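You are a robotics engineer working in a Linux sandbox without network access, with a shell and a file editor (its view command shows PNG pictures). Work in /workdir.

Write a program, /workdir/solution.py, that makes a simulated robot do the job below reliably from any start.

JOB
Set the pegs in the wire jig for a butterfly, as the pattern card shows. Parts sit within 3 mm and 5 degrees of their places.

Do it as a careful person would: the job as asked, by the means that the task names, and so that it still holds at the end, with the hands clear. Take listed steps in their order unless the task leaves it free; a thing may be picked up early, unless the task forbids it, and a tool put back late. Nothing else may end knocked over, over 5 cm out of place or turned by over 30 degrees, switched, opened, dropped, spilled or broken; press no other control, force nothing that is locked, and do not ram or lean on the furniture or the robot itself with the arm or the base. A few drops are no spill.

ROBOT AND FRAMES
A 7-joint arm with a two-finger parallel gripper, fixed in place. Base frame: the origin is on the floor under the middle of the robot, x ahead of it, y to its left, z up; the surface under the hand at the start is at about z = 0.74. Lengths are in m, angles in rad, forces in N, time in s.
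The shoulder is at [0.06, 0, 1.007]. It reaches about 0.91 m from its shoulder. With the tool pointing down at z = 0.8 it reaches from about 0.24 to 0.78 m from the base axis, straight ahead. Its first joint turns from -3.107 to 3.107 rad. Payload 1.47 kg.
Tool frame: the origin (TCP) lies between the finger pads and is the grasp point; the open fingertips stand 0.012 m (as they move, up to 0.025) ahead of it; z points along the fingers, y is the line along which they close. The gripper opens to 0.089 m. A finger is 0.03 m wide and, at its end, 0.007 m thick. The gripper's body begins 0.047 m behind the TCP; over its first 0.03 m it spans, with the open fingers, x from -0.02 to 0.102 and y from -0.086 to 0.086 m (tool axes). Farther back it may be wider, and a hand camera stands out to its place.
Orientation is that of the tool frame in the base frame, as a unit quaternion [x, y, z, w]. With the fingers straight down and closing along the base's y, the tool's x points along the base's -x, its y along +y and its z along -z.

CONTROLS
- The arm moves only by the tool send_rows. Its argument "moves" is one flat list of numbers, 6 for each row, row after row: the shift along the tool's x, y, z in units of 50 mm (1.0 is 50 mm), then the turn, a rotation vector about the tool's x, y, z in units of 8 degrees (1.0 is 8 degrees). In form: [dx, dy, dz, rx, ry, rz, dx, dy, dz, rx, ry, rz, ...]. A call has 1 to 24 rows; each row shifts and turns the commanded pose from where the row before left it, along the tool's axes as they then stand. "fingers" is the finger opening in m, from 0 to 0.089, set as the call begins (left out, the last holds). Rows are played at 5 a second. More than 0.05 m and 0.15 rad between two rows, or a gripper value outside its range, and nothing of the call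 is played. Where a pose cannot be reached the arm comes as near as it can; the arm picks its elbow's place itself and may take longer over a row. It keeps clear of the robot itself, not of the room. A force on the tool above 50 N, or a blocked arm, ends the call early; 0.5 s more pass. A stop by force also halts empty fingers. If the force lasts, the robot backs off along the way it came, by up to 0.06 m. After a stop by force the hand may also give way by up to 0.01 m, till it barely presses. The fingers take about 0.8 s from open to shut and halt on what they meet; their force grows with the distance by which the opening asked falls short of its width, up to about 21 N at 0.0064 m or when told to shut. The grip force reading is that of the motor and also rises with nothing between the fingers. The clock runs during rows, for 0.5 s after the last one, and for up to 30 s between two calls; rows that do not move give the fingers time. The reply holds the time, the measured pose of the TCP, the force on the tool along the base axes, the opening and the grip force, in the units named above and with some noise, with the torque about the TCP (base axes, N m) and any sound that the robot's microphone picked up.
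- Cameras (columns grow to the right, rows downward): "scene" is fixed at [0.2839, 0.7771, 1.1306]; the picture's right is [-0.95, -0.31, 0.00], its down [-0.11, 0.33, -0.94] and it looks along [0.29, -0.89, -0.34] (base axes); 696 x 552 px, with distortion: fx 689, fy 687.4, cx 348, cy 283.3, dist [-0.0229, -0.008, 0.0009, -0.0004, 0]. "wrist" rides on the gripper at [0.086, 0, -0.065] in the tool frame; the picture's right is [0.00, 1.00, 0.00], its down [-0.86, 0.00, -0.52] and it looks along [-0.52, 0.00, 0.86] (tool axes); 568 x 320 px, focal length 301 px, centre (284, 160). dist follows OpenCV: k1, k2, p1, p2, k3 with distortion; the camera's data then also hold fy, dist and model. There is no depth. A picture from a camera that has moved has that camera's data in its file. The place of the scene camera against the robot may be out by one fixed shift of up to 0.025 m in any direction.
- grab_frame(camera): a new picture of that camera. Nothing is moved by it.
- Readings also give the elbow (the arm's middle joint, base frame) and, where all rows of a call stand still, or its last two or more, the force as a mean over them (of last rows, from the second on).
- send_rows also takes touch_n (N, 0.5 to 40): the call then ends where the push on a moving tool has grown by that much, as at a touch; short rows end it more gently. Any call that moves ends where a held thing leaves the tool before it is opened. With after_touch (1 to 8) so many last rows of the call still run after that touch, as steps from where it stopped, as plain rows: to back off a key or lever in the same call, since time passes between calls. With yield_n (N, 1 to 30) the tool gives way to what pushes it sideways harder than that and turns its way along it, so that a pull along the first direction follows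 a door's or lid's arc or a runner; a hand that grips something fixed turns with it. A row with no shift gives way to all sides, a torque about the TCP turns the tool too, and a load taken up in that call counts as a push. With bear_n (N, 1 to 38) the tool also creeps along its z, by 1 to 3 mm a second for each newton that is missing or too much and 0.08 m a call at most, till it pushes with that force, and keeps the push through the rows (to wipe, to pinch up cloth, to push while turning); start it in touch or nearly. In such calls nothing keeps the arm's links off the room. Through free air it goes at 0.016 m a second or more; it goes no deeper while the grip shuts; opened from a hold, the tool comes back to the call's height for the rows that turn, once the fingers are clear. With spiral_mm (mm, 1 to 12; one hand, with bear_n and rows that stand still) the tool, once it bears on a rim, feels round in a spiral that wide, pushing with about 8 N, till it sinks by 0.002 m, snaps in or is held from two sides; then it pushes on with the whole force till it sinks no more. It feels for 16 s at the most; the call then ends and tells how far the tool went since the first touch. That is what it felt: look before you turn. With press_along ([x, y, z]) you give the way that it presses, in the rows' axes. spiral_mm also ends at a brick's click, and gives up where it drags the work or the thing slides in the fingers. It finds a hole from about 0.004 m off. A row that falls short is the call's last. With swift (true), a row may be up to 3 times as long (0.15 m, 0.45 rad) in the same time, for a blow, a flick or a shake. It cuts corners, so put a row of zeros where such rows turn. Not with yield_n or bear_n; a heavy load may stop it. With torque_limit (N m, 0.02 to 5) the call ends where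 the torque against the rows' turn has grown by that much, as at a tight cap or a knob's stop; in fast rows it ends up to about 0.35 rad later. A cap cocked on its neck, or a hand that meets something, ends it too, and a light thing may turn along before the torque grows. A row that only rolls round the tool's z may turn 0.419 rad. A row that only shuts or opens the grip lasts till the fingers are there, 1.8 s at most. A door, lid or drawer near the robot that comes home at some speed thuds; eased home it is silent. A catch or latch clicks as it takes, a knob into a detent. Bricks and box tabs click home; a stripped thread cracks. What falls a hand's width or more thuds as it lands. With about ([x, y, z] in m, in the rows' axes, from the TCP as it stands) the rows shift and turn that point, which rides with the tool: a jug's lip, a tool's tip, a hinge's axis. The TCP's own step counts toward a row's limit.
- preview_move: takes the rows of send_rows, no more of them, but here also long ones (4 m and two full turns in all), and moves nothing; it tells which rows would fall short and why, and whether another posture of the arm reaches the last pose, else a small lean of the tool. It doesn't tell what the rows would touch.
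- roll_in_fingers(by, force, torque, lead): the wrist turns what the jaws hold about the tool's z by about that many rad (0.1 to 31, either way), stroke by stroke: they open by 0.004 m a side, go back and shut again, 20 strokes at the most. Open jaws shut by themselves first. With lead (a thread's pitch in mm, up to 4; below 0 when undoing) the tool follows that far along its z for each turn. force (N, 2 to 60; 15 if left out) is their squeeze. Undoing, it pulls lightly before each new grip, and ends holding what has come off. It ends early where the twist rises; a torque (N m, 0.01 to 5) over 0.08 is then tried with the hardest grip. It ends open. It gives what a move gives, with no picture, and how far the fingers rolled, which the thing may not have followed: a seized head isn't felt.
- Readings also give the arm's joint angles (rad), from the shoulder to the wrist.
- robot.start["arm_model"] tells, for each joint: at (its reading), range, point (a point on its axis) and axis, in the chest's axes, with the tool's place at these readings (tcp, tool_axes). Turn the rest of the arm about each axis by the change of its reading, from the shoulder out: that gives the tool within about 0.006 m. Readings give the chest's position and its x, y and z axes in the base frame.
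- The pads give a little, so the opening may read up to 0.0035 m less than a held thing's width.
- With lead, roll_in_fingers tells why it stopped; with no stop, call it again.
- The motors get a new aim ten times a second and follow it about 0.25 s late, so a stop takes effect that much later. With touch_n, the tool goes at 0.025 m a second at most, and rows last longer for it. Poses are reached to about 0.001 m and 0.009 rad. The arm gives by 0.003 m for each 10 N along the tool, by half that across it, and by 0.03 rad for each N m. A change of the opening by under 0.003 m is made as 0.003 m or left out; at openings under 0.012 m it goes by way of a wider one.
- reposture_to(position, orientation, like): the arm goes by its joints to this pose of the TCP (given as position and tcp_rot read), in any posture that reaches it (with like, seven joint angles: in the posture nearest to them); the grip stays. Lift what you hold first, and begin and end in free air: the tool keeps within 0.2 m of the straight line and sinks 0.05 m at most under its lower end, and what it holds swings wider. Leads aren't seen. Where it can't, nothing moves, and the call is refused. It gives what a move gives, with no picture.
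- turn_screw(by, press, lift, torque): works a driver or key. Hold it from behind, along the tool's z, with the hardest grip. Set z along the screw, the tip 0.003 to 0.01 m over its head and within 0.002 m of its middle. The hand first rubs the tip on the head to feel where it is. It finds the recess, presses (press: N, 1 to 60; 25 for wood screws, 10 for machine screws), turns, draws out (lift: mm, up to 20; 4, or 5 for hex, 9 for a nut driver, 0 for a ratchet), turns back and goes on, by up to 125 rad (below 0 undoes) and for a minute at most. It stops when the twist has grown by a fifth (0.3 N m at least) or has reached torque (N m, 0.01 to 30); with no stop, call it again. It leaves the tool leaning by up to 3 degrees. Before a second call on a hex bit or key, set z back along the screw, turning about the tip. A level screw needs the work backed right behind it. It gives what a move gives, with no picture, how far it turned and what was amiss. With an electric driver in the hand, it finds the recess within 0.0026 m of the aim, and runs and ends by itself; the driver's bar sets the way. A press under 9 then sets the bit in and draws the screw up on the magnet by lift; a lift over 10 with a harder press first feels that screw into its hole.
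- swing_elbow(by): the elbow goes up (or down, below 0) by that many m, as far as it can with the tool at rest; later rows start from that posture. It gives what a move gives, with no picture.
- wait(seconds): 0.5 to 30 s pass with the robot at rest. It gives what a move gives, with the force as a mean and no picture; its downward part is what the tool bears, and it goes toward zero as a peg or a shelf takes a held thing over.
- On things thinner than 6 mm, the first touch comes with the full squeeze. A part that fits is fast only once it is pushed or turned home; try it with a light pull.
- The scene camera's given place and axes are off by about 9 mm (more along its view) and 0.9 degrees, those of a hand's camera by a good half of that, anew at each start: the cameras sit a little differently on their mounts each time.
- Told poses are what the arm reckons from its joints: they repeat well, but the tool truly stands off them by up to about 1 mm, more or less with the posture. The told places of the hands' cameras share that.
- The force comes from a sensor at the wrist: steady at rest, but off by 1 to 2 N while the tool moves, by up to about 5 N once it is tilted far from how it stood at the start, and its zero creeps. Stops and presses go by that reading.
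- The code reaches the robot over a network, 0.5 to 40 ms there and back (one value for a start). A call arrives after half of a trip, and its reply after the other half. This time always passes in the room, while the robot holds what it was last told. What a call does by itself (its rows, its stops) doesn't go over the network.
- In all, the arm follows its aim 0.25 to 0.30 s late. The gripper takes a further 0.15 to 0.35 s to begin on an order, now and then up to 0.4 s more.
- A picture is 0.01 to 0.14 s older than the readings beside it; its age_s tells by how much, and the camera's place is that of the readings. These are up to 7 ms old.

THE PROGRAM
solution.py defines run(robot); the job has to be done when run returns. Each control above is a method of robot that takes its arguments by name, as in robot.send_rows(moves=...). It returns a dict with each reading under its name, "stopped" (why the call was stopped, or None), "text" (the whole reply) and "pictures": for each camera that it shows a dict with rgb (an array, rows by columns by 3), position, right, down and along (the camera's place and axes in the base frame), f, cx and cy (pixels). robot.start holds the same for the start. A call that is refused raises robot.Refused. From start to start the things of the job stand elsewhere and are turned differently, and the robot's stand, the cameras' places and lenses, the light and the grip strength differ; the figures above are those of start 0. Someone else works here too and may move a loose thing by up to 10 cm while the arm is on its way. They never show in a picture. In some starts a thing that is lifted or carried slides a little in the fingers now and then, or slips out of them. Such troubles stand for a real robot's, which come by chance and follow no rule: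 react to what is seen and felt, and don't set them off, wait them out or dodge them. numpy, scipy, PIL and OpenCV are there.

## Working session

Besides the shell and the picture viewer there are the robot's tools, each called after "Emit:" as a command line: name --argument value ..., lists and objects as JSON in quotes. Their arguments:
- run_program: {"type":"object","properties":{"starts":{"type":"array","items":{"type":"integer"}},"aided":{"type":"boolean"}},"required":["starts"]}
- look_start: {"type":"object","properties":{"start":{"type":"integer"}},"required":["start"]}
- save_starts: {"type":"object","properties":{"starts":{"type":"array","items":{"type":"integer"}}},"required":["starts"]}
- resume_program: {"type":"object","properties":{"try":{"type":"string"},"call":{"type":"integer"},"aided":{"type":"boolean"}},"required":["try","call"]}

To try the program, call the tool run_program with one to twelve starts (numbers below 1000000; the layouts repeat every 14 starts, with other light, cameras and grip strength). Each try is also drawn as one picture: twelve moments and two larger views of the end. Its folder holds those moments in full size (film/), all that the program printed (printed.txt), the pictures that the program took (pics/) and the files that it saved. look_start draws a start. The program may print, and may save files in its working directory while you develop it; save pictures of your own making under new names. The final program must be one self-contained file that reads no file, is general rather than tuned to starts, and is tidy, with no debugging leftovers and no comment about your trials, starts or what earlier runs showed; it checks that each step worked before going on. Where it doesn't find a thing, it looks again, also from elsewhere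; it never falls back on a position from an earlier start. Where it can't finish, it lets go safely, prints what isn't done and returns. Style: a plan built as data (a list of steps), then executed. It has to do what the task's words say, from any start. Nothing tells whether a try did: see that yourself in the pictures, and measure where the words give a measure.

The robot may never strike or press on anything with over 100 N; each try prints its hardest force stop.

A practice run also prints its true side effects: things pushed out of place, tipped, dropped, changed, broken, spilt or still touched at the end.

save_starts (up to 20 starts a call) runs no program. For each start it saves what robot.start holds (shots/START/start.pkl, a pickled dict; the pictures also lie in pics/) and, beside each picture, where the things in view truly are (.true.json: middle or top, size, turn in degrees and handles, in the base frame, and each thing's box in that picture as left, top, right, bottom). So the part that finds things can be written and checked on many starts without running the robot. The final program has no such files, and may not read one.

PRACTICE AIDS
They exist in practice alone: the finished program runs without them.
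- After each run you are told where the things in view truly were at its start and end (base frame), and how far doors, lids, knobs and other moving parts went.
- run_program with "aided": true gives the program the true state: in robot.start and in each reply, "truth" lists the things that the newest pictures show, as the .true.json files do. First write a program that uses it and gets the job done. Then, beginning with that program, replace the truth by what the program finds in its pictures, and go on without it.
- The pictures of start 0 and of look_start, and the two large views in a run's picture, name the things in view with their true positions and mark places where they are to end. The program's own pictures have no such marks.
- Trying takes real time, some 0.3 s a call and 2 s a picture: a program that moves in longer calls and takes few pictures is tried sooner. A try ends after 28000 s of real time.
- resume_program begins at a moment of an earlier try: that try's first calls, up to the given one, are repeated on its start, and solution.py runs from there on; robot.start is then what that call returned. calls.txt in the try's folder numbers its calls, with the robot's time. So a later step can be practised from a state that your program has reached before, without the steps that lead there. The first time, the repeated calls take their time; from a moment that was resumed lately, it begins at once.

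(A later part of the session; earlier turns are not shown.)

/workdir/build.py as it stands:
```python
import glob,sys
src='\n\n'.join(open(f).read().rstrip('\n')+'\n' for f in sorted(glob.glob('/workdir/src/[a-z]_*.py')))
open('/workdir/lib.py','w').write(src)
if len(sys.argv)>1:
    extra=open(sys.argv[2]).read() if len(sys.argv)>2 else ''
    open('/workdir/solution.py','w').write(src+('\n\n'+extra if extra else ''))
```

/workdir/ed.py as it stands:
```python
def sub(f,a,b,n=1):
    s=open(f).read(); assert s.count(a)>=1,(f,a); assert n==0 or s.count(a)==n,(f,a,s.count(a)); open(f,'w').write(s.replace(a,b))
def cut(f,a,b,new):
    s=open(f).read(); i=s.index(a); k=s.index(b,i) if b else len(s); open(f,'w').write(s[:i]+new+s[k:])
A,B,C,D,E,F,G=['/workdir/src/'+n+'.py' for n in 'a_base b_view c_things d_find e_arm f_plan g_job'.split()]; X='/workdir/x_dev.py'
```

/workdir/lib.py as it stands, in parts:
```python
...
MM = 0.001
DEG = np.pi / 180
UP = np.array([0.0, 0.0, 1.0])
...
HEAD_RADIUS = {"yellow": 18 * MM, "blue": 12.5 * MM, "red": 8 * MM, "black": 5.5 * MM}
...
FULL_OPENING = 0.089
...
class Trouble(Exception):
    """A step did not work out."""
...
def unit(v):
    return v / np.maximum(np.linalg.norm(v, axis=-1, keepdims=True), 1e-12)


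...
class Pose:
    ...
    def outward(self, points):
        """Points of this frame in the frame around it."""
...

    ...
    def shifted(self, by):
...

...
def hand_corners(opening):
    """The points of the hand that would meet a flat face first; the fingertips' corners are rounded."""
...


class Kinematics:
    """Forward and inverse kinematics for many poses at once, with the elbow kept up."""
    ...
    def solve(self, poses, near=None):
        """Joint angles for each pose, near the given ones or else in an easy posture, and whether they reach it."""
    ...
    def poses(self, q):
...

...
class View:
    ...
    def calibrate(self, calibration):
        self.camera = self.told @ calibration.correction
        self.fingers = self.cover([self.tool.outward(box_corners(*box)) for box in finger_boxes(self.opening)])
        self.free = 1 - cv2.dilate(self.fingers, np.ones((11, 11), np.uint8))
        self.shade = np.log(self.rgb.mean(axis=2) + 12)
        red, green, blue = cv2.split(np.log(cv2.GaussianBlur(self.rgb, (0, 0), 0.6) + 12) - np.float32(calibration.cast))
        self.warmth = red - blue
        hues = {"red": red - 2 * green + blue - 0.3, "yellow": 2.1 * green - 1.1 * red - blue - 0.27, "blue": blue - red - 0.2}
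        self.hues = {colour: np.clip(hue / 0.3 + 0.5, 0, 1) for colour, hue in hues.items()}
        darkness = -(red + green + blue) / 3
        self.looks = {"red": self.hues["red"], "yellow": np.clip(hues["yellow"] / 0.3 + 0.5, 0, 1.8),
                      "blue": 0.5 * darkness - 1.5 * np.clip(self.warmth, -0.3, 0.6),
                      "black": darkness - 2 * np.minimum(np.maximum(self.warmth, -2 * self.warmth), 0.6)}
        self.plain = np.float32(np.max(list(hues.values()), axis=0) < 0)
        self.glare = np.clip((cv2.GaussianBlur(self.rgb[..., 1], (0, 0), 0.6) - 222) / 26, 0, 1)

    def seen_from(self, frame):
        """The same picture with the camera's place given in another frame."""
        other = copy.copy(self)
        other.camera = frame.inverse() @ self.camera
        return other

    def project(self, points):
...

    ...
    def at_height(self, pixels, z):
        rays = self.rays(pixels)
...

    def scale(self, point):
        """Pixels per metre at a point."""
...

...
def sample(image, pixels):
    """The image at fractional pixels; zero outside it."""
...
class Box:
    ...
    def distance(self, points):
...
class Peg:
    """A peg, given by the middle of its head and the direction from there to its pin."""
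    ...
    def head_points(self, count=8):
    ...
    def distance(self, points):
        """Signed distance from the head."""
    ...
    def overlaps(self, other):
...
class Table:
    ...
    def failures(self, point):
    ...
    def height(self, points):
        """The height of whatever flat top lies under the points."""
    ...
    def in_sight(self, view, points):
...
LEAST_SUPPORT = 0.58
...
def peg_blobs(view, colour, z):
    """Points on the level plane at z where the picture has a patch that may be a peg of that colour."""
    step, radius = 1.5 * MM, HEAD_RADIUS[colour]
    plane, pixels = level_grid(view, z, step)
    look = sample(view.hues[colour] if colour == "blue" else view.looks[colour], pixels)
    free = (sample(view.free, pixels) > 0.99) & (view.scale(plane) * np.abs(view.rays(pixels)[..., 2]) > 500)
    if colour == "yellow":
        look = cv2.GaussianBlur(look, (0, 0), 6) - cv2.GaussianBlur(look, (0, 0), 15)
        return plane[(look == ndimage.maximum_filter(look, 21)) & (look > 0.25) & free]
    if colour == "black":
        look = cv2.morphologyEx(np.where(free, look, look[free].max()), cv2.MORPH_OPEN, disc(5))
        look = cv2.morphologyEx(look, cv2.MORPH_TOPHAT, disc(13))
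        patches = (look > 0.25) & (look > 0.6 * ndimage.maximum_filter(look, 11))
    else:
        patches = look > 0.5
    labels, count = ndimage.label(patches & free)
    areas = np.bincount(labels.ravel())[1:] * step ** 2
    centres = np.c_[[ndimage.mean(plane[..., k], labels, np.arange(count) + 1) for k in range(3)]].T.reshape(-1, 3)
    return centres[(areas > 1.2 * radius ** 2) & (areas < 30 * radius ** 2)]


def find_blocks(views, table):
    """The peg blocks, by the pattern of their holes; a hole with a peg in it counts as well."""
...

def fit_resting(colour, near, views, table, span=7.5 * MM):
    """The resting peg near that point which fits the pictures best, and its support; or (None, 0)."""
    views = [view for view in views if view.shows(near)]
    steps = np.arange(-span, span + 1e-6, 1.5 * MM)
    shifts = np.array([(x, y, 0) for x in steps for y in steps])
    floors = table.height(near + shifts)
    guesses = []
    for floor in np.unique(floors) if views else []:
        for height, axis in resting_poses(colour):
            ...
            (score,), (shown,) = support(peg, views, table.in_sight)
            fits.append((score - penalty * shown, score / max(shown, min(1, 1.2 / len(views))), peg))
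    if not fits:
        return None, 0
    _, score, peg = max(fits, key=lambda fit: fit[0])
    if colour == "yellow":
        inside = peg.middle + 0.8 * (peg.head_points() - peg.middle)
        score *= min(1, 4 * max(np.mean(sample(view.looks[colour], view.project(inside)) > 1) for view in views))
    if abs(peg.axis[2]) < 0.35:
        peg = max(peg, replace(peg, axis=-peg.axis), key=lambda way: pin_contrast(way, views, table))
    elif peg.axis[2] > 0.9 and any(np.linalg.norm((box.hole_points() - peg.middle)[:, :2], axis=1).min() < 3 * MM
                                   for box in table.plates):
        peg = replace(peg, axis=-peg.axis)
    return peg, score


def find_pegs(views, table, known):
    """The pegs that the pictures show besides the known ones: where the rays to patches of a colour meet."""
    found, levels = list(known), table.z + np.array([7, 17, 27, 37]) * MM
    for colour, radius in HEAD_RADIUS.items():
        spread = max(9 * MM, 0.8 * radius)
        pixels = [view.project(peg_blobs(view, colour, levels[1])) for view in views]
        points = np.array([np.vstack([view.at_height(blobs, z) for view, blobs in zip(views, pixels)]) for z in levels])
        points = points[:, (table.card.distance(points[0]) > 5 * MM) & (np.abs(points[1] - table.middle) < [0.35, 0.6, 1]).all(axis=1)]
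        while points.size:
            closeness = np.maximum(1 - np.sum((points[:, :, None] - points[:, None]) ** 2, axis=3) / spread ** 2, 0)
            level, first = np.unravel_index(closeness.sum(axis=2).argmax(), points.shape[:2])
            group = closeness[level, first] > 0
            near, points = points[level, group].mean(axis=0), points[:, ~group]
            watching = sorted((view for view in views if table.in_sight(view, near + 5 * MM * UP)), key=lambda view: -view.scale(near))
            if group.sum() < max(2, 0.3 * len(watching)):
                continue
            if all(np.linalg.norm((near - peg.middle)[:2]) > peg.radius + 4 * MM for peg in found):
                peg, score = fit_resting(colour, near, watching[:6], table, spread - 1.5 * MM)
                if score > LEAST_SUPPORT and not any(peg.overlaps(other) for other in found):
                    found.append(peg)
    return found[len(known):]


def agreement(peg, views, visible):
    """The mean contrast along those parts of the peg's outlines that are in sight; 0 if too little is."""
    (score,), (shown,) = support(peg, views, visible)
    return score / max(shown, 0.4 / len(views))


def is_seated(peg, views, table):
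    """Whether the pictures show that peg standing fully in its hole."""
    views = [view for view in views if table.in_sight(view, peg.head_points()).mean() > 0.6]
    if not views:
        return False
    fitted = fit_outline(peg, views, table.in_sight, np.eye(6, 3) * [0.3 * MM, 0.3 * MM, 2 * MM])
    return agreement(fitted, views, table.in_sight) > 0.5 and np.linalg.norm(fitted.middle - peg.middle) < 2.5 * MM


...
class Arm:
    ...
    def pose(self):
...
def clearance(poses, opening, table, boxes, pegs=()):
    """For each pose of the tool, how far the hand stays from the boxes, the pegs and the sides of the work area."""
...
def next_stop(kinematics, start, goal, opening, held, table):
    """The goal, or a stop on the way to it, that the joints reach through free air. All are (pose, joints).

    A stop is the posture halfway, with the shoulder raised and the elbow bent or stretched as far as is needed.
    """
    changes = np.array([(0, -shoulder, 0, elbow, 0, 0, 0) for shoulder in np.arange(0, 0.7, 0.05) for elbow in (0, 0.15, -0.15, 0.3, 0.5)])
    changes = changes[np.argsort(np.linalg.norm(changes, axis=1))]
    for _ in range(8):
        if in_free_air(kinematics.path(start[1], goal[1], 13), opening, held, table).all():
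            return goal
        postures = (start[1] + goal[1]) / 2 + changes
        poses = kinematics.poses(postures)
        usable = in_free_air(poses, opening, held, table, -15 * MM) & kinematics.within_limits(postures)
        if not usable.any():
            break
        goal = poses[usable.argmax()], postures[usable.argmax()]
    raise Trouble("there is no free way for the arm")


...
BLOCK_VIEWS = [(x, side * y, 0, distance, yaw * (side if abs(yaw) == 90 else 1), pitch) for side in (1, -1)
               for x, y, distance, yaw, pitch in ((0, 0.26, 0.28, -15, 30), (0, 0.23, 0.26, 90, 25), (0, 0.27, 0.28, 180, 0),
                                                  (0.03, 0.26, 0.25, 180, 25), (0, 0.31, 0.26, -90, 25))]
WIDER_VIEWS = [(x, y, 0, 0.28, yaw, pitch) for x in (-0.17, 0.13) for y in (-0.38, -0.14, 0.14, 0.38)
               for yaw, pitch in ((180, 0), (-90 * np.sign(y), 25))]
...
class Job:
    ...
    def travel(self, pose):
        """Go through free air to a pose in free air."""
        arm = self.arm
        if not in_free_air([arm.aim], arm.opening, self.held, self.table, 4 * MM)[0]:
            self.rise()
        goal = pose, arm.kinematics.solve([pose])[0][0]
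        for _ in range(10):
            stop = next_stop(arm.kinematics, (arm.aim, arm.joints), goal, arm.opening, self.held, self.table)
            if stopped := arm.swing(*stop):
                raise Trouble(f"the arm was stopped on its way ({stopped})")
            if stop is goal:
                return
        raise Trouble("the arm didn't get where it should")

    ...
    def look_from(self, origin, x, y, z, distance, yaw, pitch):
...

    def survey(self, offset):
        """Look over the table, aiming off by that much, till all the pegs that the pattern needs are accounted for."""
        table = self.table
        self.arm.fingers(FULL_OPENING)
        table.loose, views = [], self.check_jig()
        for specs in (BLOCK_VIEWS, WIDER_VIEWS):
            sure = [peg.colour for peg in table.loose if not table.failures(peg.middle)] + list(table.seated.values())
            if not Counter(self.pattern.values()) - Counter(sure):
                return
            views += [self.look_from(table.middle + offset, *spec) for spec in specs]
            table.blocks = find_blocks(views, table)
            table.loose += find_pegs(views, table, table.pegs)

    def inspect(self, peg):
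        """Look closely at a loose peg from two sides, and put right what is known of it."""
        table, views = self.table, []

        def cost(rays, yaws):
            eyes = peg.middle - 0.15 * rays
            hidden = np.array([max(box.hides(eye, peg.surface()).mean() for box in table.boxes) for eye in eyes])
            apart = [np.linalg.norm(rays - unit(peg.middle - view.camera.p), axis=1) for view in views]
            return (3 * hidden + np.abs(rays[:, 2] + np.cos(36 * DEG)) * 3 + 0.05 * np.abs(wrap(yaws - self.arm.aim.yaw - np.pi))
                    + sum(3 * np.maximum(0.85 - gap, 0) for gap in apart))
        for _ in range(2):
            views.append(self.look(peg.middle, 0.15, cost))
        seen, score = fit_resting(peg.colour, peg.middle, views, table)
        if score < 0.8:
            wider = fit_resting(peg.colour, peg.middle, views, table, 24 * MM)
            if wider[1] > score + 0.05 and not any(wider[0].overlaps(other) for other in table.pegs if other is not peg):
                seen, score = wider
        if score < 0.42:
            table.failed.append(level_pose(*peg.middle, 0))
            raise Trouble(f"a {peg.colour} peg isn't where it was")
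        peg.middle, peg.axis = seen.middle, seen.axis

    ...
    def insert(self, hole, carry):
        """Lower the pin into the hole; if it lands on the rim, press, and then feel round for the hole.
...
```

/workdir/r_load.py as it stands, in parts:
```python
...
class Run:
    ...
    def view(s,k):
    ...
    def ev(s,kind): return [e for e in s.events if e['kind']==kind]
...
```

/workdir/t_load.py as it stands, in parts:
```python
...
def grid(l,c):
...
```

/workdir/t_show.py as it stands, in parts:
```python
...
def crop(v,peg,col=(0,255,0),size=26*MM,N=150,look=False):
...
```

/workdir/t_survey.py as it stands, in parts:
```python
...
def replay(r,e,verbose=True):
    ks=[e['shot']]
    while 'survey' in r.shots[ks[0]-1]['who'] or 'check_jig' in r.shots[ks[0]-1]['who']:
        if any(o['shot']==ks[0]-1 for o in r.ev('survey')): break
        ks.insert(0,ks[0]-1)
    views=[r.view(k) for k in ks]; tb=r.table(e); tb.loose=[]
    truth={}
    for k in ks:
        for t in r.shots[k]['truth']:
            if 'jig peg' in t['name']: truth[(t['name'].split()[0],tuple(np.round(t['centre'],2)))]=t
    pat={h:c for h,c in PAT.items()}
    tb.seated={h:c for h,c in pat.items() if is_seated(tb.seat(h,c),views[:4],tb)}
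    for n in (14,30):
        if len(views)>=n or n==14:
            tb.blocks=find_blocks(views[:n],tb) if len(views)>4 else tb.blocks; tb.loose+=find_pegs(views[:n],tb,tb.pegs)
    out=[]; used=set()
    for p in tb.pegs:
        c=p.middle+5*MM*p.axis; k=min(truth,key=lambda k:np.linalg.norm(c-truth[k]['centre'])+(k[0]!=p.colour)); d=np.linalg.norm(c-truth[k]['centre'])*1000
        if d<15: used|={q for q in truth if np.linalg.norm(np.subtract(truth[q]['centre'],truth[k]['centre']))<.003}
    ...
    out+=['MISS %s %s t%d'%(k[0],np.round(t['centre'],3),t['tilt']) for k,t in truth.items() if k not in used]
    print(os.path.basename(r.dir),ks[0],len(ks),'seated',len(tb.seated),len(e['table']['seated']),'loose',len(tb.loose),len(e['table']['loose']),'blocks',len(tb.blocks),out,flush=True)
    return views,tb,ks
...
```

View /workdir/v/a.png

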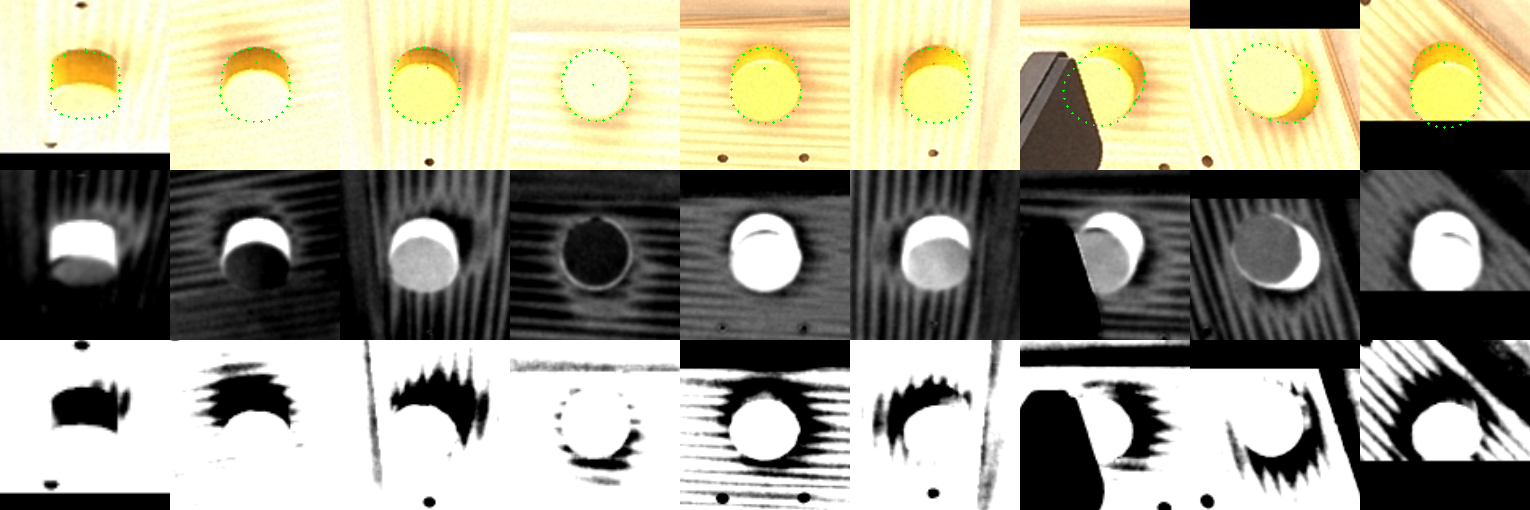

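```bash
cd /workdir && cat > /tmp/e.py <<'EOF'
from ed import *
sub(D,'''def fit_resting(colour, near''','''def true_colour(peg, views):
    """From 0 to 1, whether there is colour within the outline; a patch of glare may have a yellow peg's outline too."""
    if peg.colour != "yellow":
        return 1
    inside = peg.middle + 0.8 * (peg.head_points() - peg.middle)
    return min(1, 4 * max(np.mean(sample(view.looks["yellow"], view.project(inside)) > 1) for view in views))


def fit_resting(colour, near''')
cut(D,'''    if colour == "yellow":
        inside = peg.middle + 0.8''','''    if abs(peg.axis[2]) < 0.35:''','')
sub(D,'''        peg = replace(peg, axis=-peg.axis)
    return peg, score
''','''        peg = replace(peg, axis=-peg.axis)
    return peg, score * true_colour(peg, views)
''')
cut(D,'def find_pegs(','def agreement(','''def find_pegs(views, table, colours, keen=False):
    """The pegs of those colours that the pictures show besides the known ones: where the rays to their patches meet.

    A keen search also follows up patches that only one picture has.
    """
    known, found, levels = table.pegs, [], table.z + np.array([7, 17, 27, 37]) * MM
    for colour in colours:
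        spread = max(9 * MM, 0.8 * HEAD_RADIUS[colour])
        pixels = [view.project(peg_blobs(view, colour, levels[1])) for view in views]
        points = np.array([np.vstack([view.at_height(blobs, z) for view, blobs in zip(views, pixels)]) for z in levels])
        points = points[:, (table.card.distance(points[0]) > 5 * MM) & (np.abs(points[1] - table.middle) < [0.35, 0.6, 1]).all(axis=1)]
        while points.size:
            closeness = np.maximum(1 - np.sum((points[:, :, None] - points[:, None]) ** 2, axis=3) / spread ** 2, 0)
            level, first = np.unravel_index(closeness.sum(axis=2).argmax(), points.shape[:2])
            group = closeness[level, first] > 0
            near, points = points[level if group.sum() > 1 else 1, group].mean(axis=0), points[:, ~group]
            watching = sorted((view for view in views if table.in_sight(view, near + 5 * MM * UP)), key=lambda view: -view.scale(near))
            if not keen and group.sum() < max(2, 0.3 * len(watching)):
                continue
            if all(np.linalg.norm((near - peg.middle)[:2]) > peg.radius + 4 * MM for peg in known + found):
                peg, score = fit_resting(colour, near, watching[:6], table, spread + (3 if keen else -1.5) * MM)
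                if score > LEAST_SUPPORT and not any(peg.overlaps(other) for other in known + found):
                    found.append(peg)
    return found


''')
sub(D,'''    return agreement(fitted, views, table.in_sight) > 0.5 and np.linalg.norm(fitted.middle - peg.middle) < 2.5 * MM
''','''    score = agreement(fitted, views, table.in_sight) * true_colour(fitted, views)
    return score > 0.5 and np.linalg.norm(fitted.middle - peg.middle) < 2.5 * MM
''')
cut(G,'''        for specs in (BLOCK_VIEWS, WIDER_VIEWS):''','''    def inspect(''','''        for specs in (BLOCK_VIEWS, WIDER_VIEWS):
            if self.missing():
                views += [self.look_from(table.middle + offset, *spec) for spec in specs]
                table.blocks = find_blocks(views, table)
                table.loose += find_pegs(views, table, HEAD_RADIUS)
        table.loose += find_pegs(views, table, self.missing(), keen=True)

''')
sub(G,'''    def survey(self, offset):''','''    def missing(self):
        """The colours of which too few pegs are known; a peg that has given trouble may be a mistake and doesn't count."""
        table = self.table
        sure = [peg.colour for peg in table.loose if not table.failures(peg.middle)] + list(table.seated.values())
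        return list(Counter(self.pattern.values()) - Counter(sure))

    def survey(self, offset):''')
cut('/workdir/t_survey.py','''    for n in (14,30):''','''    out=[]''','''    missing=lambda: list(Counter(pat.values())-Counter(p.colour for p in tb.pegs)); tier=[]
    for n in (14,30):
        if len(views)>=n and missing():
            tb.blocks=find_blocks(views[:n],tb); tb.loose+=find_pegs(views[:n],tb,HEAD_RADIUS); tier.append(len(tb.loose))
    t0=time.time(); m=missing(); tb.loose+=find_pegs(views,tb,m,True); tier.append((m,len(tb.loose),round(time.time()-t0)))
''')
sub('/workdir/t_survey.py',"len(tb.blocks),out","len(tb.blocks),tier,out")
EOF
python3 /tmp/e.py && python3 build.py && (python3 t_survey.py 022_start34:0,1,4 > /tmp/a.txt & GAIN=1.55 python3 t_survey.py 017_start22:0 022_start28:0 022_start31:0 022_start32:0 > /tmp/b.txt; wait; cat /tmp/a.txt /tmp/b.txt)
```

```text
022_start34 10 14 seated 0 0 loose 14 14 blocks 2 [14, ([], 14, 0)] []
022_start34 80 30 seated 10 10 loose 4 3 blocks 2 [3, 3, (['yellow'], 4, 5)] []
022_start34 180 30 seated 13 13 loose 0 0 blocks 2 [0, 0, (['yellow'], 0, 1)] ['MISS yellow [0.67 0.24 0.76] t0']
017_start22 10 14 seated 0 0 loose 13 14 blocks 2 [13, (['black'], 13, 56)] ['MISS black [0.61 0.41 0.76] t0']
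022_start28 10 14 seated 0 0 loose 14 14 blocks 2 [14, ([], 14, 0)] []
022_start31 10 14 seated 0 0 loose 12 14 blocks 2 [12, (['black'], 12, 39)] ['MISS black [0.66 0.3  0.76] t0', 'MISS black [0.51 0.33 0.76] t0']
022_start32 10 14 seated 0 0 loose 14 14 blocks 2 [14, ([], 14, 0)] []
```

```bash
cd /workdir && cat > t_y3.py <<'EOF'
from t_survey import *
# usage: run idx colour x y z
name,idx,col=sys.argv[1:4]; c=np.array(list(map(float,sys.argv[4:7])))
r=Run(name); e=r.ev('survey')[int(idx)]; tb=r.table(e)
ks=[e['shot']]
while 'survey' in r.shots[ks[0]-1]['who'] or 'check_jig' in r.shots[ks[0]-1]['who']:
    if any(o['shot']==ks[0]-1 for o in r.ev('survey')): break
    ks.insert(0,ks[0]-1)
T=[t for k in ks for t in r.shots[k]['truth'] if t['name']==col+' jig peg']; t=min(T,key=lambda t:np.linalg.norm(c-t['centre'])); print(t['centre'],t['tilt'])
p=Peg(col,np.array(t['centre'])+5*MM*UP,-UP)
vs=[(k,v) for k in ks if tb.in_sight(v:=r.view(k),p.middle)][:9]
def lk(v,L):
    c=v.project(p.middle); N=170; s=N/(2*35*MM*v.scale(p.middle)); M=np.array([[s,0,N/2-s*c[0]],[0,s,N/2-s*c[1]]])
    return cv2.warpAffine(np.repeat((np.clip(L,0,1)*255).astype(np.uint8)[...,None],3,2),M,(N,N))
rows=[crop(v,p,size=35*MM,N=170) for k,v in vs]+[lk(v,v.looks[col]/1.8 if col!='black' else (v.looks[col]+7)/4) for k,v in vs]
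cv2.imwrite(sys.argv[7] if len(sys.argv)>7 else 'v/a.png',grid(rows,len(vs)))
for k,v in vs:
    b=peg_blobs(v,col,tb.z+.017); bb=v.at_height(v.project(b),p.middle[2]) if len(b) else b
    print(k,'nb',len(b),'d %.0f'%(np.linalg.norm((bb-p.middle)[:,:2],axis=1).min()*1000 if len(b) else -1),'agree %.2f'%agreement(p,[v],tb.in_sight))
w=sorted([v for k,v in vs],key=lambda v:-v.scale(p.middle))
print(fit_resting(col,p.middle,w[:6],tb))
EOF
python3 t_y3.py 022_start34 4 yellow .67 .24 .76 v/1.png; GAIN=1.55 python3 t_y3.py 017_start22 0 black .61 .41 .76 v/2.png;  GAIN=1.55 python3 t_y3.py 022_start31 0 black .66 .3 .76 v/3.png; GAIN=1.55 python3 t_y3.py 022_start31 0 black .51 .33 .76 v/4.png; python3 -c "
import cv2,numpy as np
l=[cv2.imread(f'v/{i}.png') for i in (1,2,3,4)]; W=max(i.shape[1] for i in l)
cv2.imwrite('v/a.png',cv2.resize(np.vstack([np.pad(i,((0,0),(0,W-i.shape[1]),(0,0))) for i in l]),None,fx=.75,fy=.75,interpolation=cv2.INTER_AREA))"
```

```text
[0.666, 0.24, 0.763] 0
182 nb 1 d 204 agree 0.84
184 nb 1 d 16 agree 0.96
185 nb 1 d 14 agree 0.97
186 nb 1 d 195 agree 0.95
187 nb 2 d 3 agree 1.00
188 nb 1 d 16 agree 0.94
201 nb 1 d 16 agree 0.96
206 nb 2 d 13 agree 0.89
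208 nb 1 d 16 agree 0.90
(Peg(colour='yellow', middle=array([0.67, 0.24, 0.77]), axis=array([ 0.,  0., -1.])), np.float64(0.9889807429644141))
[0.614, 0.406, 0.755] 0
15 nb 6 d 2 agree 0.32
16 nb 5 d 2 agree 0.58
18 nb 7 d 3 agree 0.40
(Peg(colour='black', middle=array([0.61, 0.41, 0.76]), axis=array([-0., -0., -1.])), np.float64(0.5273032784461975))
[0.664, 0.302, 0.755] 0
12 nb 21 d 140 agree 0.15
14 nb 10 d 1 agree 0.04
15 nb 11 d 1 agree 0.73
16 nb 5 d 0 agree 0.26
17 nb 13 d 1 agree 0.88
18 nb 9 d 1 agree 0.27
(Peg(colour='black', middle=array([0.66, 0.3 , 0.76]), axis=array([ 0., -0., -1.])), np.float64(0.43274196547766525))
[0.513, 0.331, 0.755] 0
12 nb 21 d 197 agree -0.01
15 nb 11 d 5 agree 0.53
16 nb 5 d 1 agree 0.48
17 nb 13 d 5 agree 0.44
18 nb 9 d 1 agree 0.55
(Peg(colour='black', middle=array([0.51, 0.33, 0.76]), axis=array([ 0.,  0., -1.])), np.float64(0.4796471193432808))
```

View /workdir/v/a.png

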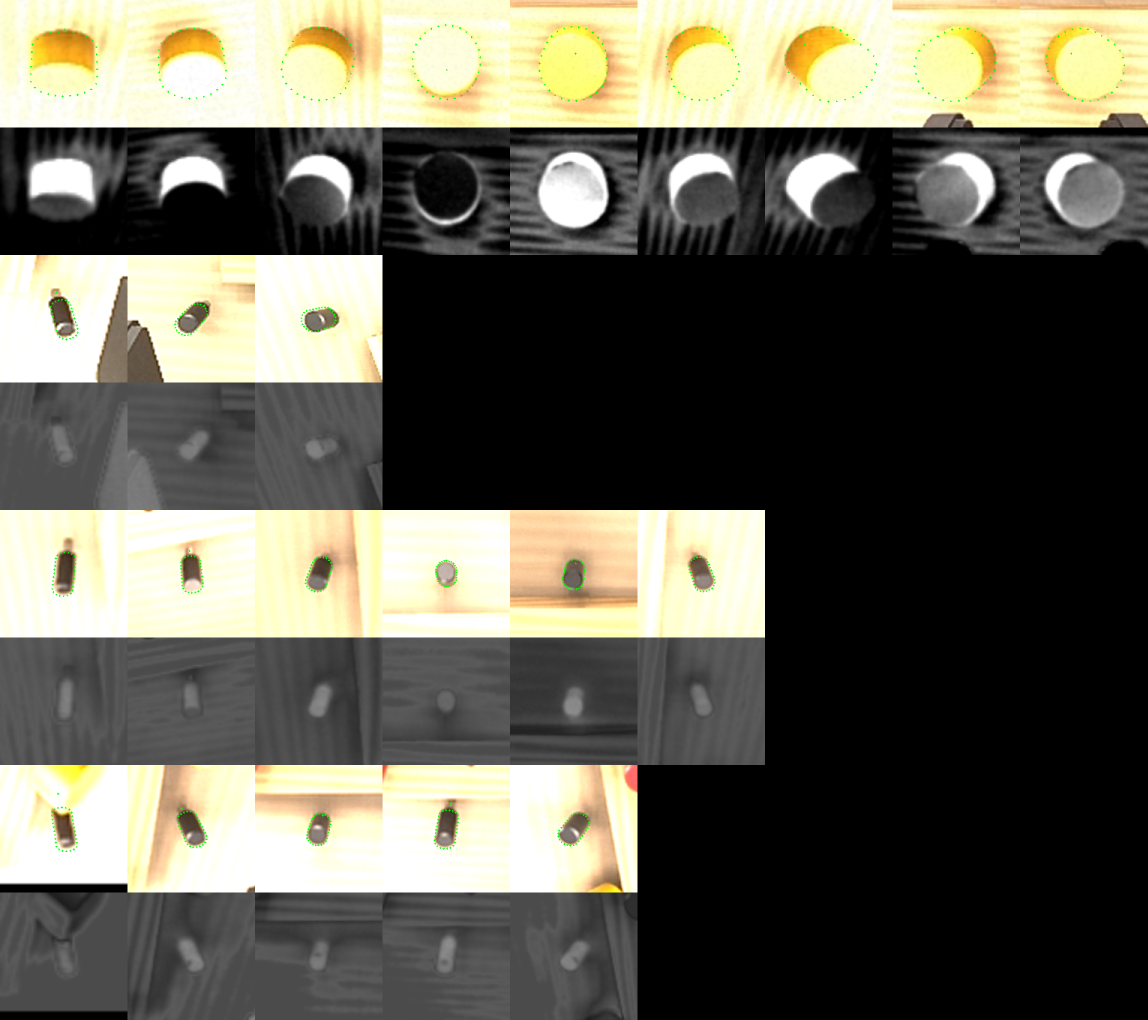

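```bash
cd /workdir && cat > /tmp/e.py <<'EOF'
from ed import *
cut(B,'''        darkness = -(red''','''    def seen_from(''','''        self.glare = np.clip((cv2.GaussianBlur(self.rgb[..., 1], (0, 0), 0.6) - 222) / 26, 0, 1)
        darkness, tint = -(red + green + blue) / 3, np.max([self.warmth, -2 * self.warmth, 0.4 * self.glare], axis=0)
        self.looks = {"red": self.hues["red"], "yellow": np.clip(hues["yellow"] / 0.3 + 0.5, 0, 1.8),
                      "blue": 0.5 * darkness - 1.5 * np.clip(self.warmth, -0.3, 0.6), "black": darkness - 2 * np.minimum(tint, 0.6)}
        self.plain = np.float32(np.max(list(hues.values()), axis=0) < 0.25 * self.glare)

''')
EOF
python3 /tmp/e.py; python3 build.py; cat > t_y.py <<'EOF'
from t_survey import *
f0=lib.fit_resting
def f(col,near,*a):
    r=f0(col,near,*a)
    if col=='yellow': print(col,near*1000,len(a[0]),r[0] and r[0].middle*1000,r[1])
    return r
lib.fit_resting=f
r=Run('022_start34'); e=r.ev('survey')[4]
views,tb,ks=replay(r,e)
for b in tb.blocks+r.table(e).blocks+r.table(r.ev('survey')[0]).blocks: print(b.pose.p*1000,b.pose.yaw/DEG)
print({t['name']:(t['centre'],t.get('turn')) for k in ks for t in r.shots[k]['truth'] if 'block' in t['name']})
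EOF
python3 t_y.py & (GAIN=1.55 python3 t_y3.py 017_start22 0 black .61 .41 .76 v/2.png;  GAIN=1.55 python3 t_y3.py 022_start31 0 black .66 .3 .76 v/3.png; GAIN=1.55 python3 t_y3.py 022_start31 0 black .51 .33 .76 v/4.png) | grep Peg; wait
```

```text
(Peg(colour='black', middle=array([0.61, 0.41, 0.76]), axis=array([ 0.,  0., -1.])), np.float64(0.914219876130422))
(Peg(colour='black', middle=array([0.66, 0.3 , 0.76]), axis=array([-0., -0., -1.])), np.float64(0.8353673617045084))
(Peg(colour='black', middle=array([0.51, 0.33, 0.76]), axis=array([-0.,  0., -1.])), np.float64(0.8257744431495666))
yellow [665.73 241.55 746.17] 0 None 0
yellow [667.33 239.64 746.17] 0 None 0
yellow [667.33 239.64 746.17] 0 None 0
yellow [999.37  64.14 756.17] 0 None 0
022_start34 180 30 seated 13 13 loose 0 0 blocks 2 [0, 0, (['yellow'], 0, 1)] ['MISS yellow [0.67 0.24 0.76] t0']
[ 639.26 -279.72  757.16] -89.88286322080381
[638.6  240.85 757.15] -89.96207050494087
[ 639.26 -279.72  757.16] -89.88286322080381
[637.79 240.08 757.18] -90.17295717986228
[ 639.75 -279.72  757.12] -89.95208494300077
[638.4  240.3  757.15] -90.01470509899308
{'pale peg block': ([0.638, 0.24, 0.749], None), 'dark peg block': ([0.638, -0.28, 0.749], None)}
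```

```bash
cd /workdir && cat > /tmp/e.py <<'EOF'
from ed import *
sub(D,'''            watching = sorted((view for view in views if table.in_sight(view, near + 5 * MM * UP)), key=lambda view: -view.scale(near))
''','''            near[2] = max(near[2], table.height(near)) + 5 * MM
            watching = sorted((view for view in views if table.in_sight(view, near)), key=lambda view: -view.scale(near))
''')
EOF
python3 /tmp/e.py; python3 build.py; (python3 t_survey.py 022_start34 017_start25:0,1 > /tmp/a.txt & GAIN=1.55 python3 t_survey.py 017_start22:0 022_start31:0 022_start37:0 022_start39:0 021_start24:0 021_start27:0 021_start15:0 > /tmp/b.txt; wait; cat /tmp/a.txt /tmp/b.txt)
```

```text
022_start34 10 14 seated 0 0 loose 14 14 blocks 2 [14, ([], 14, 0)] []
022_start34 80 30 seated 10 10 loose 4 3 blocks 2 [4, ([], 4, 0)] []
022_start34 133 30 seated 13 13 loose 1 0 blocks 2 [1, ([], 1, 0)] []
022_start34 163 14 seated 13 13 loose 1 1 blocks 2 [1, ([], 1, 0)] []
022_start34 180 30 seated 13 13 loose 1 0 blocks 2 [1, ([], 1, 0)] []
022_start34 210 30 seated 13 13 loose 1 0 blocks 2 [1, ([], 1, 0)] []
022_start34 240 30 seated 13 13 loose 1 1 blocks 2 [1, ([], 1, 0)] []
022_start34 272 30 seated 13 13 loose 1 0 blocks 2 [1, ([], 1, 0)] []
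022_start34 302 30 seated 13 13 loose 1 0 blocks 2 [1, ([], 1, 0)] []
022_start34 332 30 seated 13 13 loose 1 0 blocks 2 [1, ([], 1, 0)] []
022_start34 362 14 seated 13 13 loose 1 1 blocks 2 [1, ([], 1, 0)] []
022_start34 381 4 seated 14 14 loose 0 0 blocks 2 [([], 0, 0)] []
017_start25 10 14 seated 0 0 loose 14 14 blocks 2 [14, ([], 14, 0)] []
017_start25 73 30 seated 9 9 loose 5 4 blocks 2 [4, 5, ([], 5, 0)] []
017_start22 10 14 seated 0 0 loose 14 14 blocks 2 [14, ([], 14, 0)] []
022_start31 10 14 seated 0 0 loose 14 14 blocks 2 [14, ([], 14, 0)] []
022_start37 10 14 seated 0 0 loose 13 14 blocks 2 [13, (['red'], 13, 1)] ['MISS red [0.61 0.32 0.76] t0']
022_start39 10 14 seated 0 0 loose 14 14 blocks 2 [14, ([], 14, 0)] []
021_start24 10 14 seated 0 0 loose 14 14 blocks 2 [14, ([], 14, 0)] []
021_start27 10 14 seated 0 0 loose 14 14 blocks 2 [14, ([], 14, 0)] []
021_start15 10 14 seated 0 0 loose 14 14 blocks 2 [14, ([], 14, 0)] []
```

```bash
cd /workdir && GAIN=1.55 python3 t_y3.py 022_start37 0 red .61 .32 .76 v/a.png
```

```text
[0.608, 0.315, 0.763] 0
12 nb 1 d 232 agree 0.06
14 nb 3 d 6 agree 0.33
15 nb 3 d 1 agree 0.45
16 nb 2 d 1 agree 0.53
17 nb 2 d 1 agree 0.69
18 nb 2 d 1 agree 0.67
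(Peg(colour='red', middle=array([0.61, 0.31, 0.77]), axis=array([ 0.,  0., -1.])), np.float64(0.5345897659659385))
```

View /workdir/v/a.png

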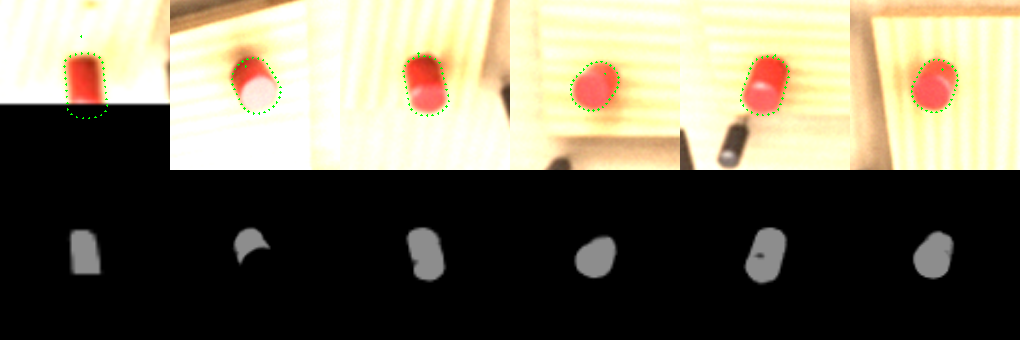

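```bash
cd /workdir && cat > /tmp/e.py <<'EOF'
from ed import *
sub(B,'''{"red": self.hues["red"], "yellow"''','''{"red": self.hues["red"] - 0.4 * self.glare, "yellow"''')
EOF
python3 /tmp/e.py; python3 build.py;  GAIN=1.55 python3 t_y3.py 022_start37 0 red .61 .32 .76 v/a.png | tail -1
cat > t_w.py <<'EOF'
from r_load import *
for name in ('022_start37','022_start39'):
    r=Run(name)
    for e in r.ev('trouble'):
        if 'free way' in e['text']:
            k=e['shot']; tb=r.table(e); kin=Kinematics(r.d['start']); s=r.shots[k]; v=r.view(k)
            print(name,k,s['who'],s['q'],v.tool.p,v.tool.R[:,2])
            print(' card clear',clearance([v.tool],s['w'],tb,[tb.card]),tb.card.distance(v.tool.outward(hand_corners(s['w']))).min(),'low',v.tool.outward(hand_corners(s['w']))[:,2].min()-tb.z)
            fk=kin.poses(s['q'][None])[0]; print(' fk err',(fk.p-v.tool.p)*1000)
            print([ (p.colour,(p.middle*1000).round()) for p in tb.loose])
EOF
python3 t_w.py; grep -B3 -A3 "free way" runs/022_start3[79]/log.txt | cut -c1-170
```

```text
(Peg(colour='red', middle=array([0.61, 0.31, 0.77]), axis=array([ 0.,  0., -1.])), np.float64(0.767501065135002))
022_start37 59 ['run', 'do', 'inspect', 'inspect', 'look'] [ 0.88  0.94 -0.    1.64  1.28 -0.77 -0.63] [0.63 0.35 0.82] [ 0.87 -0.   -0.5 ]
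 card clear [0.06] 0.2151082902226904 low 0.059789646311269595
 fk err [ 0.76 -0.15  0.98]
[('yellow', array([ 706., -230.,  758.])), ('blue', array([ 715., -305.,  755.])), ('blue', array([709., 352., 759.])), ('red', array([713., 132., 759.])), ('red', array([ 561., -226.,  759.])), ('red', array([608., 315., 767.])), ('red', array([ 610., -391.,  759.]))]
022_start39 64 ['run', 'do', 'inspect', 'inspect', 'look'] [-0.87  0.64 -0.02  2.43 -0.93 -1.01  0.07] [ 0.51 -0.24  0.82] [ 0.87 -0.   -0.5 ]
 card clear [0.03] 0.30574346109211425 low 0.06012872170819128
 fk err [ 0.12 -0.91 -1.03]
[('yellow', array([707., 348., 759.])), ('yellow', array([ 586., -245.,  759.])), ('blue', array([528., 296., 751.])), ('red', array([629., 515., 747.])), ('black', array([562., -59., 746.])), ('black', array([719., -25., 745.]))]
runs/022_start37/log.txt- 284  339 #57   held x4.1 y0.5 z22.6 g0.0 s0.76 err [-1.5 -0.6 -1.4] tilt 0/1 | before err [-1.1 -0.3 -1.4] tilt 0/1
runs/022_start37/log.txt- 291  345 #57   lowered [ 0.  -0.5 -0.6] [-0.4 -0.3  0.9] True
runs/022_start37/log.txt- 294  350 #58   done J7 err [-0.8 -1.5 -0.8] tilt 0/0
runs/022_start37/log.txt: 297  355 #59 TROUBLE there is no free way for the arm
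runs/022_start37/log.txt- 344  412 #73 survey seated 7 blocks 2 loose 7 yel37 blu40 blu0 red0 red0 red0 red0
runs/022_start37/log.txt- 354  434 #75 inspect blue [708. 352. 758.] t0 moved [-0.4  0.  -0.6] err [-0.6 -0.5 -1.5] tilt 0/0 s0.92
runs/022_start37/log.txt- 355  434 #75   plan c0.9 x-4.0 y0.0 z21.4 g-15.0 -> blue [614.  24. 767.] t0 lean 15>15
--
runs/022_start39/log.txt- 329  403 #62   lowered [ 0.4 -0.4  3.8] [ 1.4 -0.4 -0.6] True
runs/022_start39/log.txt- 332  406 #62   press [ 0.2  0.  -1.8] None
runs/022_start39/log.txt- 337  411 #63   done A3 err [ 0.8 -0.8 -1. ] tilt 0/0
runs/022_start39/log.txt: 340  415 #64 TROUBLE there is no free way for the arm
runs/022_start39/log.txt- 390  465 #78 survey seated 8 blocks 2 loose 6 yel37 yel33 blu179 red89 bla90 bla89
runs/022_start39/log.txt- 402  493 #80 inspect yellow [ 586. -245.  758.] t37 moved [ 0.3 -0.  -1. ] err [-1.2 -0.3 -1. ] tilt 37/37 s0.81
runs/022_start39/log.txt- 403  493 #80   plan c1.7 x8.0 y0.0 z21.8 g30.0 -> yellow [535. 187. 767.] t0 lean 11>30
```

```bash
cd /workdir && cat t_way.py; cat > t_w.py <<'EOF'
from r_load import *
# random inspect pairs and hand-overs, offline: how often is there no way?
class FakeArm:
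    def __init__(s,kin,C): s.kinematics=kin; s.calibration=C; s.opening=FULL_OPENING; s.aim=kin.tool; s.joints=kin.at.copy(); s.n=0
    def swing(s,g,j): s.aim,s.joints=g,j; s.n+=1
    def move(s,g): s.joints=s.kinematics.solve([g],s.joints)[0][0]; s.aim=g
    def picture(s):
        class V: camera=s.aim@s.calibration.mount
        return V
rng=np.random.default_rng(int(sys.argv[1])); bad=0; tot=0; poses=[]
lib.fit_resting=lambda c,m,*a:(Peg(c,m,-UP),1)
for name in sys.argv[2:]:
    r=Run(name); tb=r.table(r.ev('survey')[0]); kin=Kinematics(r.d['start'])
    j=Job.__new__(Job); j.arm=FakeArm(kin,r.C); j.table=tb; j.held=None
    pegs=list(tb.loose)+[Peg('red',tb.middle*[1,1,0]+[rng.uniform(-.25,.16),rng.uniform(-.45,.45),.75],-UP) for _ in range(16)]
    for p in pegs:
        tot+=1
        try:
            j.inspect(p)
        except Trouble as t:
            bad+=1; print(name,(p.middle-tb.middle).round(2),t,j.arm.joints)
print(bad,tot,j.arm.n)
EOF
(time python3 t_w.py 1 022_start37 022_start28) 2>&1 | grep -v "^$" | tail -12 & python3 t_w.py 2 022_start39 022_start31; wait
```

```text
from r_load import *
r=Run('012_start5'); K=Kinematics(r.d['start']); tb=r.table(r.ev('survey')[0]); rng=np.random.default_rng(0)
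def rnd():
    while True:
        g=aloft(Pose(np.array([rng.uniform(.35,.72),rng.uniform(-.42,.42),.7]),turn(UP*rng.uniform(-3.14,3.14))@turn([0,-rng.choice([0,0,15,30,45,60])*DEG,0])@turn(UP*rng.choice([0,np.pi]))@TOOL_DOWN),.089,None,tb)
        q,ok=K.solve([g])
        if ok[0] and in_free_air([g],.089,None,tb,5*MM)[0]: return g,q[0]
res=Counter()
for i in range(500):
    s,g=rnd(),rnd(); n=0; a=s
    try:
        while s is not g and n<10: s=next_stop(K,s,g,.089,None,tb); n+=1
        res[n]+=1
    except Trouble: res['fail']+=1; print(a[0].p,a[1],g[0].p,g[1],n)
print(res)
022_start37 [-0.04  0.41 -0.  ] there is no free way for the arm [0.56 0.67 0.   1.47 0.14 1.13 0.75]
022_start37 [-0.19  0.4  -0.  ] there is no free way for the arm [0.56 0.67 0.   1.47 0.14 1.13 0.75]
022_start37 [-0.02 -0.43 -0.  ] there is no free way for the arm [-1.05  0.85  0.06  1.88 -0.99 -0.74  0.36]
022_start37 [-0.05  0.43 -0.  ] there is no free way for the arm [0.61 0.87 0.   1.18 0.19 1.04 1.83]
022_start28 [ 0.04 -0.41  0.  ] there is no free way for the arm [-1.08  0.9   0.    1.74 -1.42 -0.88  0.59]
022_start28 [0.07 0.34 0.  ] there is no free way for the arm [ 0.96  0.85 -0.    1.86  1.25 -0.85 -0.48]
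022_start28 [-0.06 -0.39 -0.01] there is no free way for the arm [-1.26  0.78  0.    2.02 -1.47 -0.98  0.39]
7 60 131
real	0m36.987s
user	0m36.656s
sys	0m0.120s
022_start39 [-0.17 -0.4  -0.01] there is no free way for the arm [-1.18  0.57 -0.    2.95 -0.8  -1.3  -0.31]
022_start39 [-0.21 -0.36 -0.01] there is no free way for the arm [-1.53  0.55 -0.    2.88 -1.37 -1.08 -0.33]
2 60 121
```

```bash
cd /workdir && cat > /tmp/e.py <<'EOF'
from ed import *
cut(F,'''    A stop is the posture halfway''','''    for _ in range(8):''','''    A stop is the posture halfway, with the base turned, the shoulder raised and the elbow bent as far as is needed.
    """
    changes = np.array([(base, -shoulder, 0, elbow, 0, 0, 0) for base in (0, 0.08, -0.08, 0.2, -0.2)
                        for shoulder in np.arange(0, 0.7, 0.05) for elbow in (0, 0.15, -0.15, 0.3, 0.5)])
    changes = changes[np.argsort(np.linalg.norm(changes, axis=1))]
''')
EOF
python3 /tmp/e.py; python3 build.py; (time python3 t_w.py 1 022_start37 022_start28 022_start32) 2>&1 | grep -v "^$" | tail -12 & python3 t_w.py 2 022_start39 022_start31 022_start34; wait
```

```text
0 90 125
022_start37 [-0.19  0.4  -0.  ] there is no free way for the arm [0.58 1.03 0.   0.86 0.1  1.4  0.56]
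1 90 131
real	1m16.779s
user	1m14.117s
sys	0m1.094s
```

```bash
cd /workdir && cat > /tmp/e.py <<'EOF'
from ed import *
sub(F,'''that the joints reach through free air. All are (pose, joints).''','''that the joints reach through free air; or None. All are (pose, joints).''')
sub(F,'''        goal = poses[usable.argmax()], postures[usable.argmax()]
    raise Trouble("there is no free way for the arm")''','''        goal = poses[usable.argmax()], postures[usable.argmax()]
    return None''')
sub(G,'''        """Go through free air to a pose in free air."""''','''        """Go through free air to a pose in free air; where there is no way, first draw back towards the open."""''')
sub(G,'''            if stopped := arm.swing(*stop):''','''            back = arm.aim.shifted(0.04 * unit(self.table.middle + [-0.15, 0, 0.25] - arm.aim.p))
            if stopped := arm.swing(*stop) if stop else arm.move(back):''')
sub(G,'''raise Trouble("the arm didn't get where it should")''','''raise Trouble("there is no free way for the arm")''')
EOF
python3 /tmp/e.py; python3 build.py; (time python3 t_w.py 1 022_start37 ) 2>&1 | grep -v "^$" | tail -12; python3 build.py x x_dev.py
```

```text
0 30 137
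real	0m24.756s
user	0m24.540s
sys	0m0.247s
```

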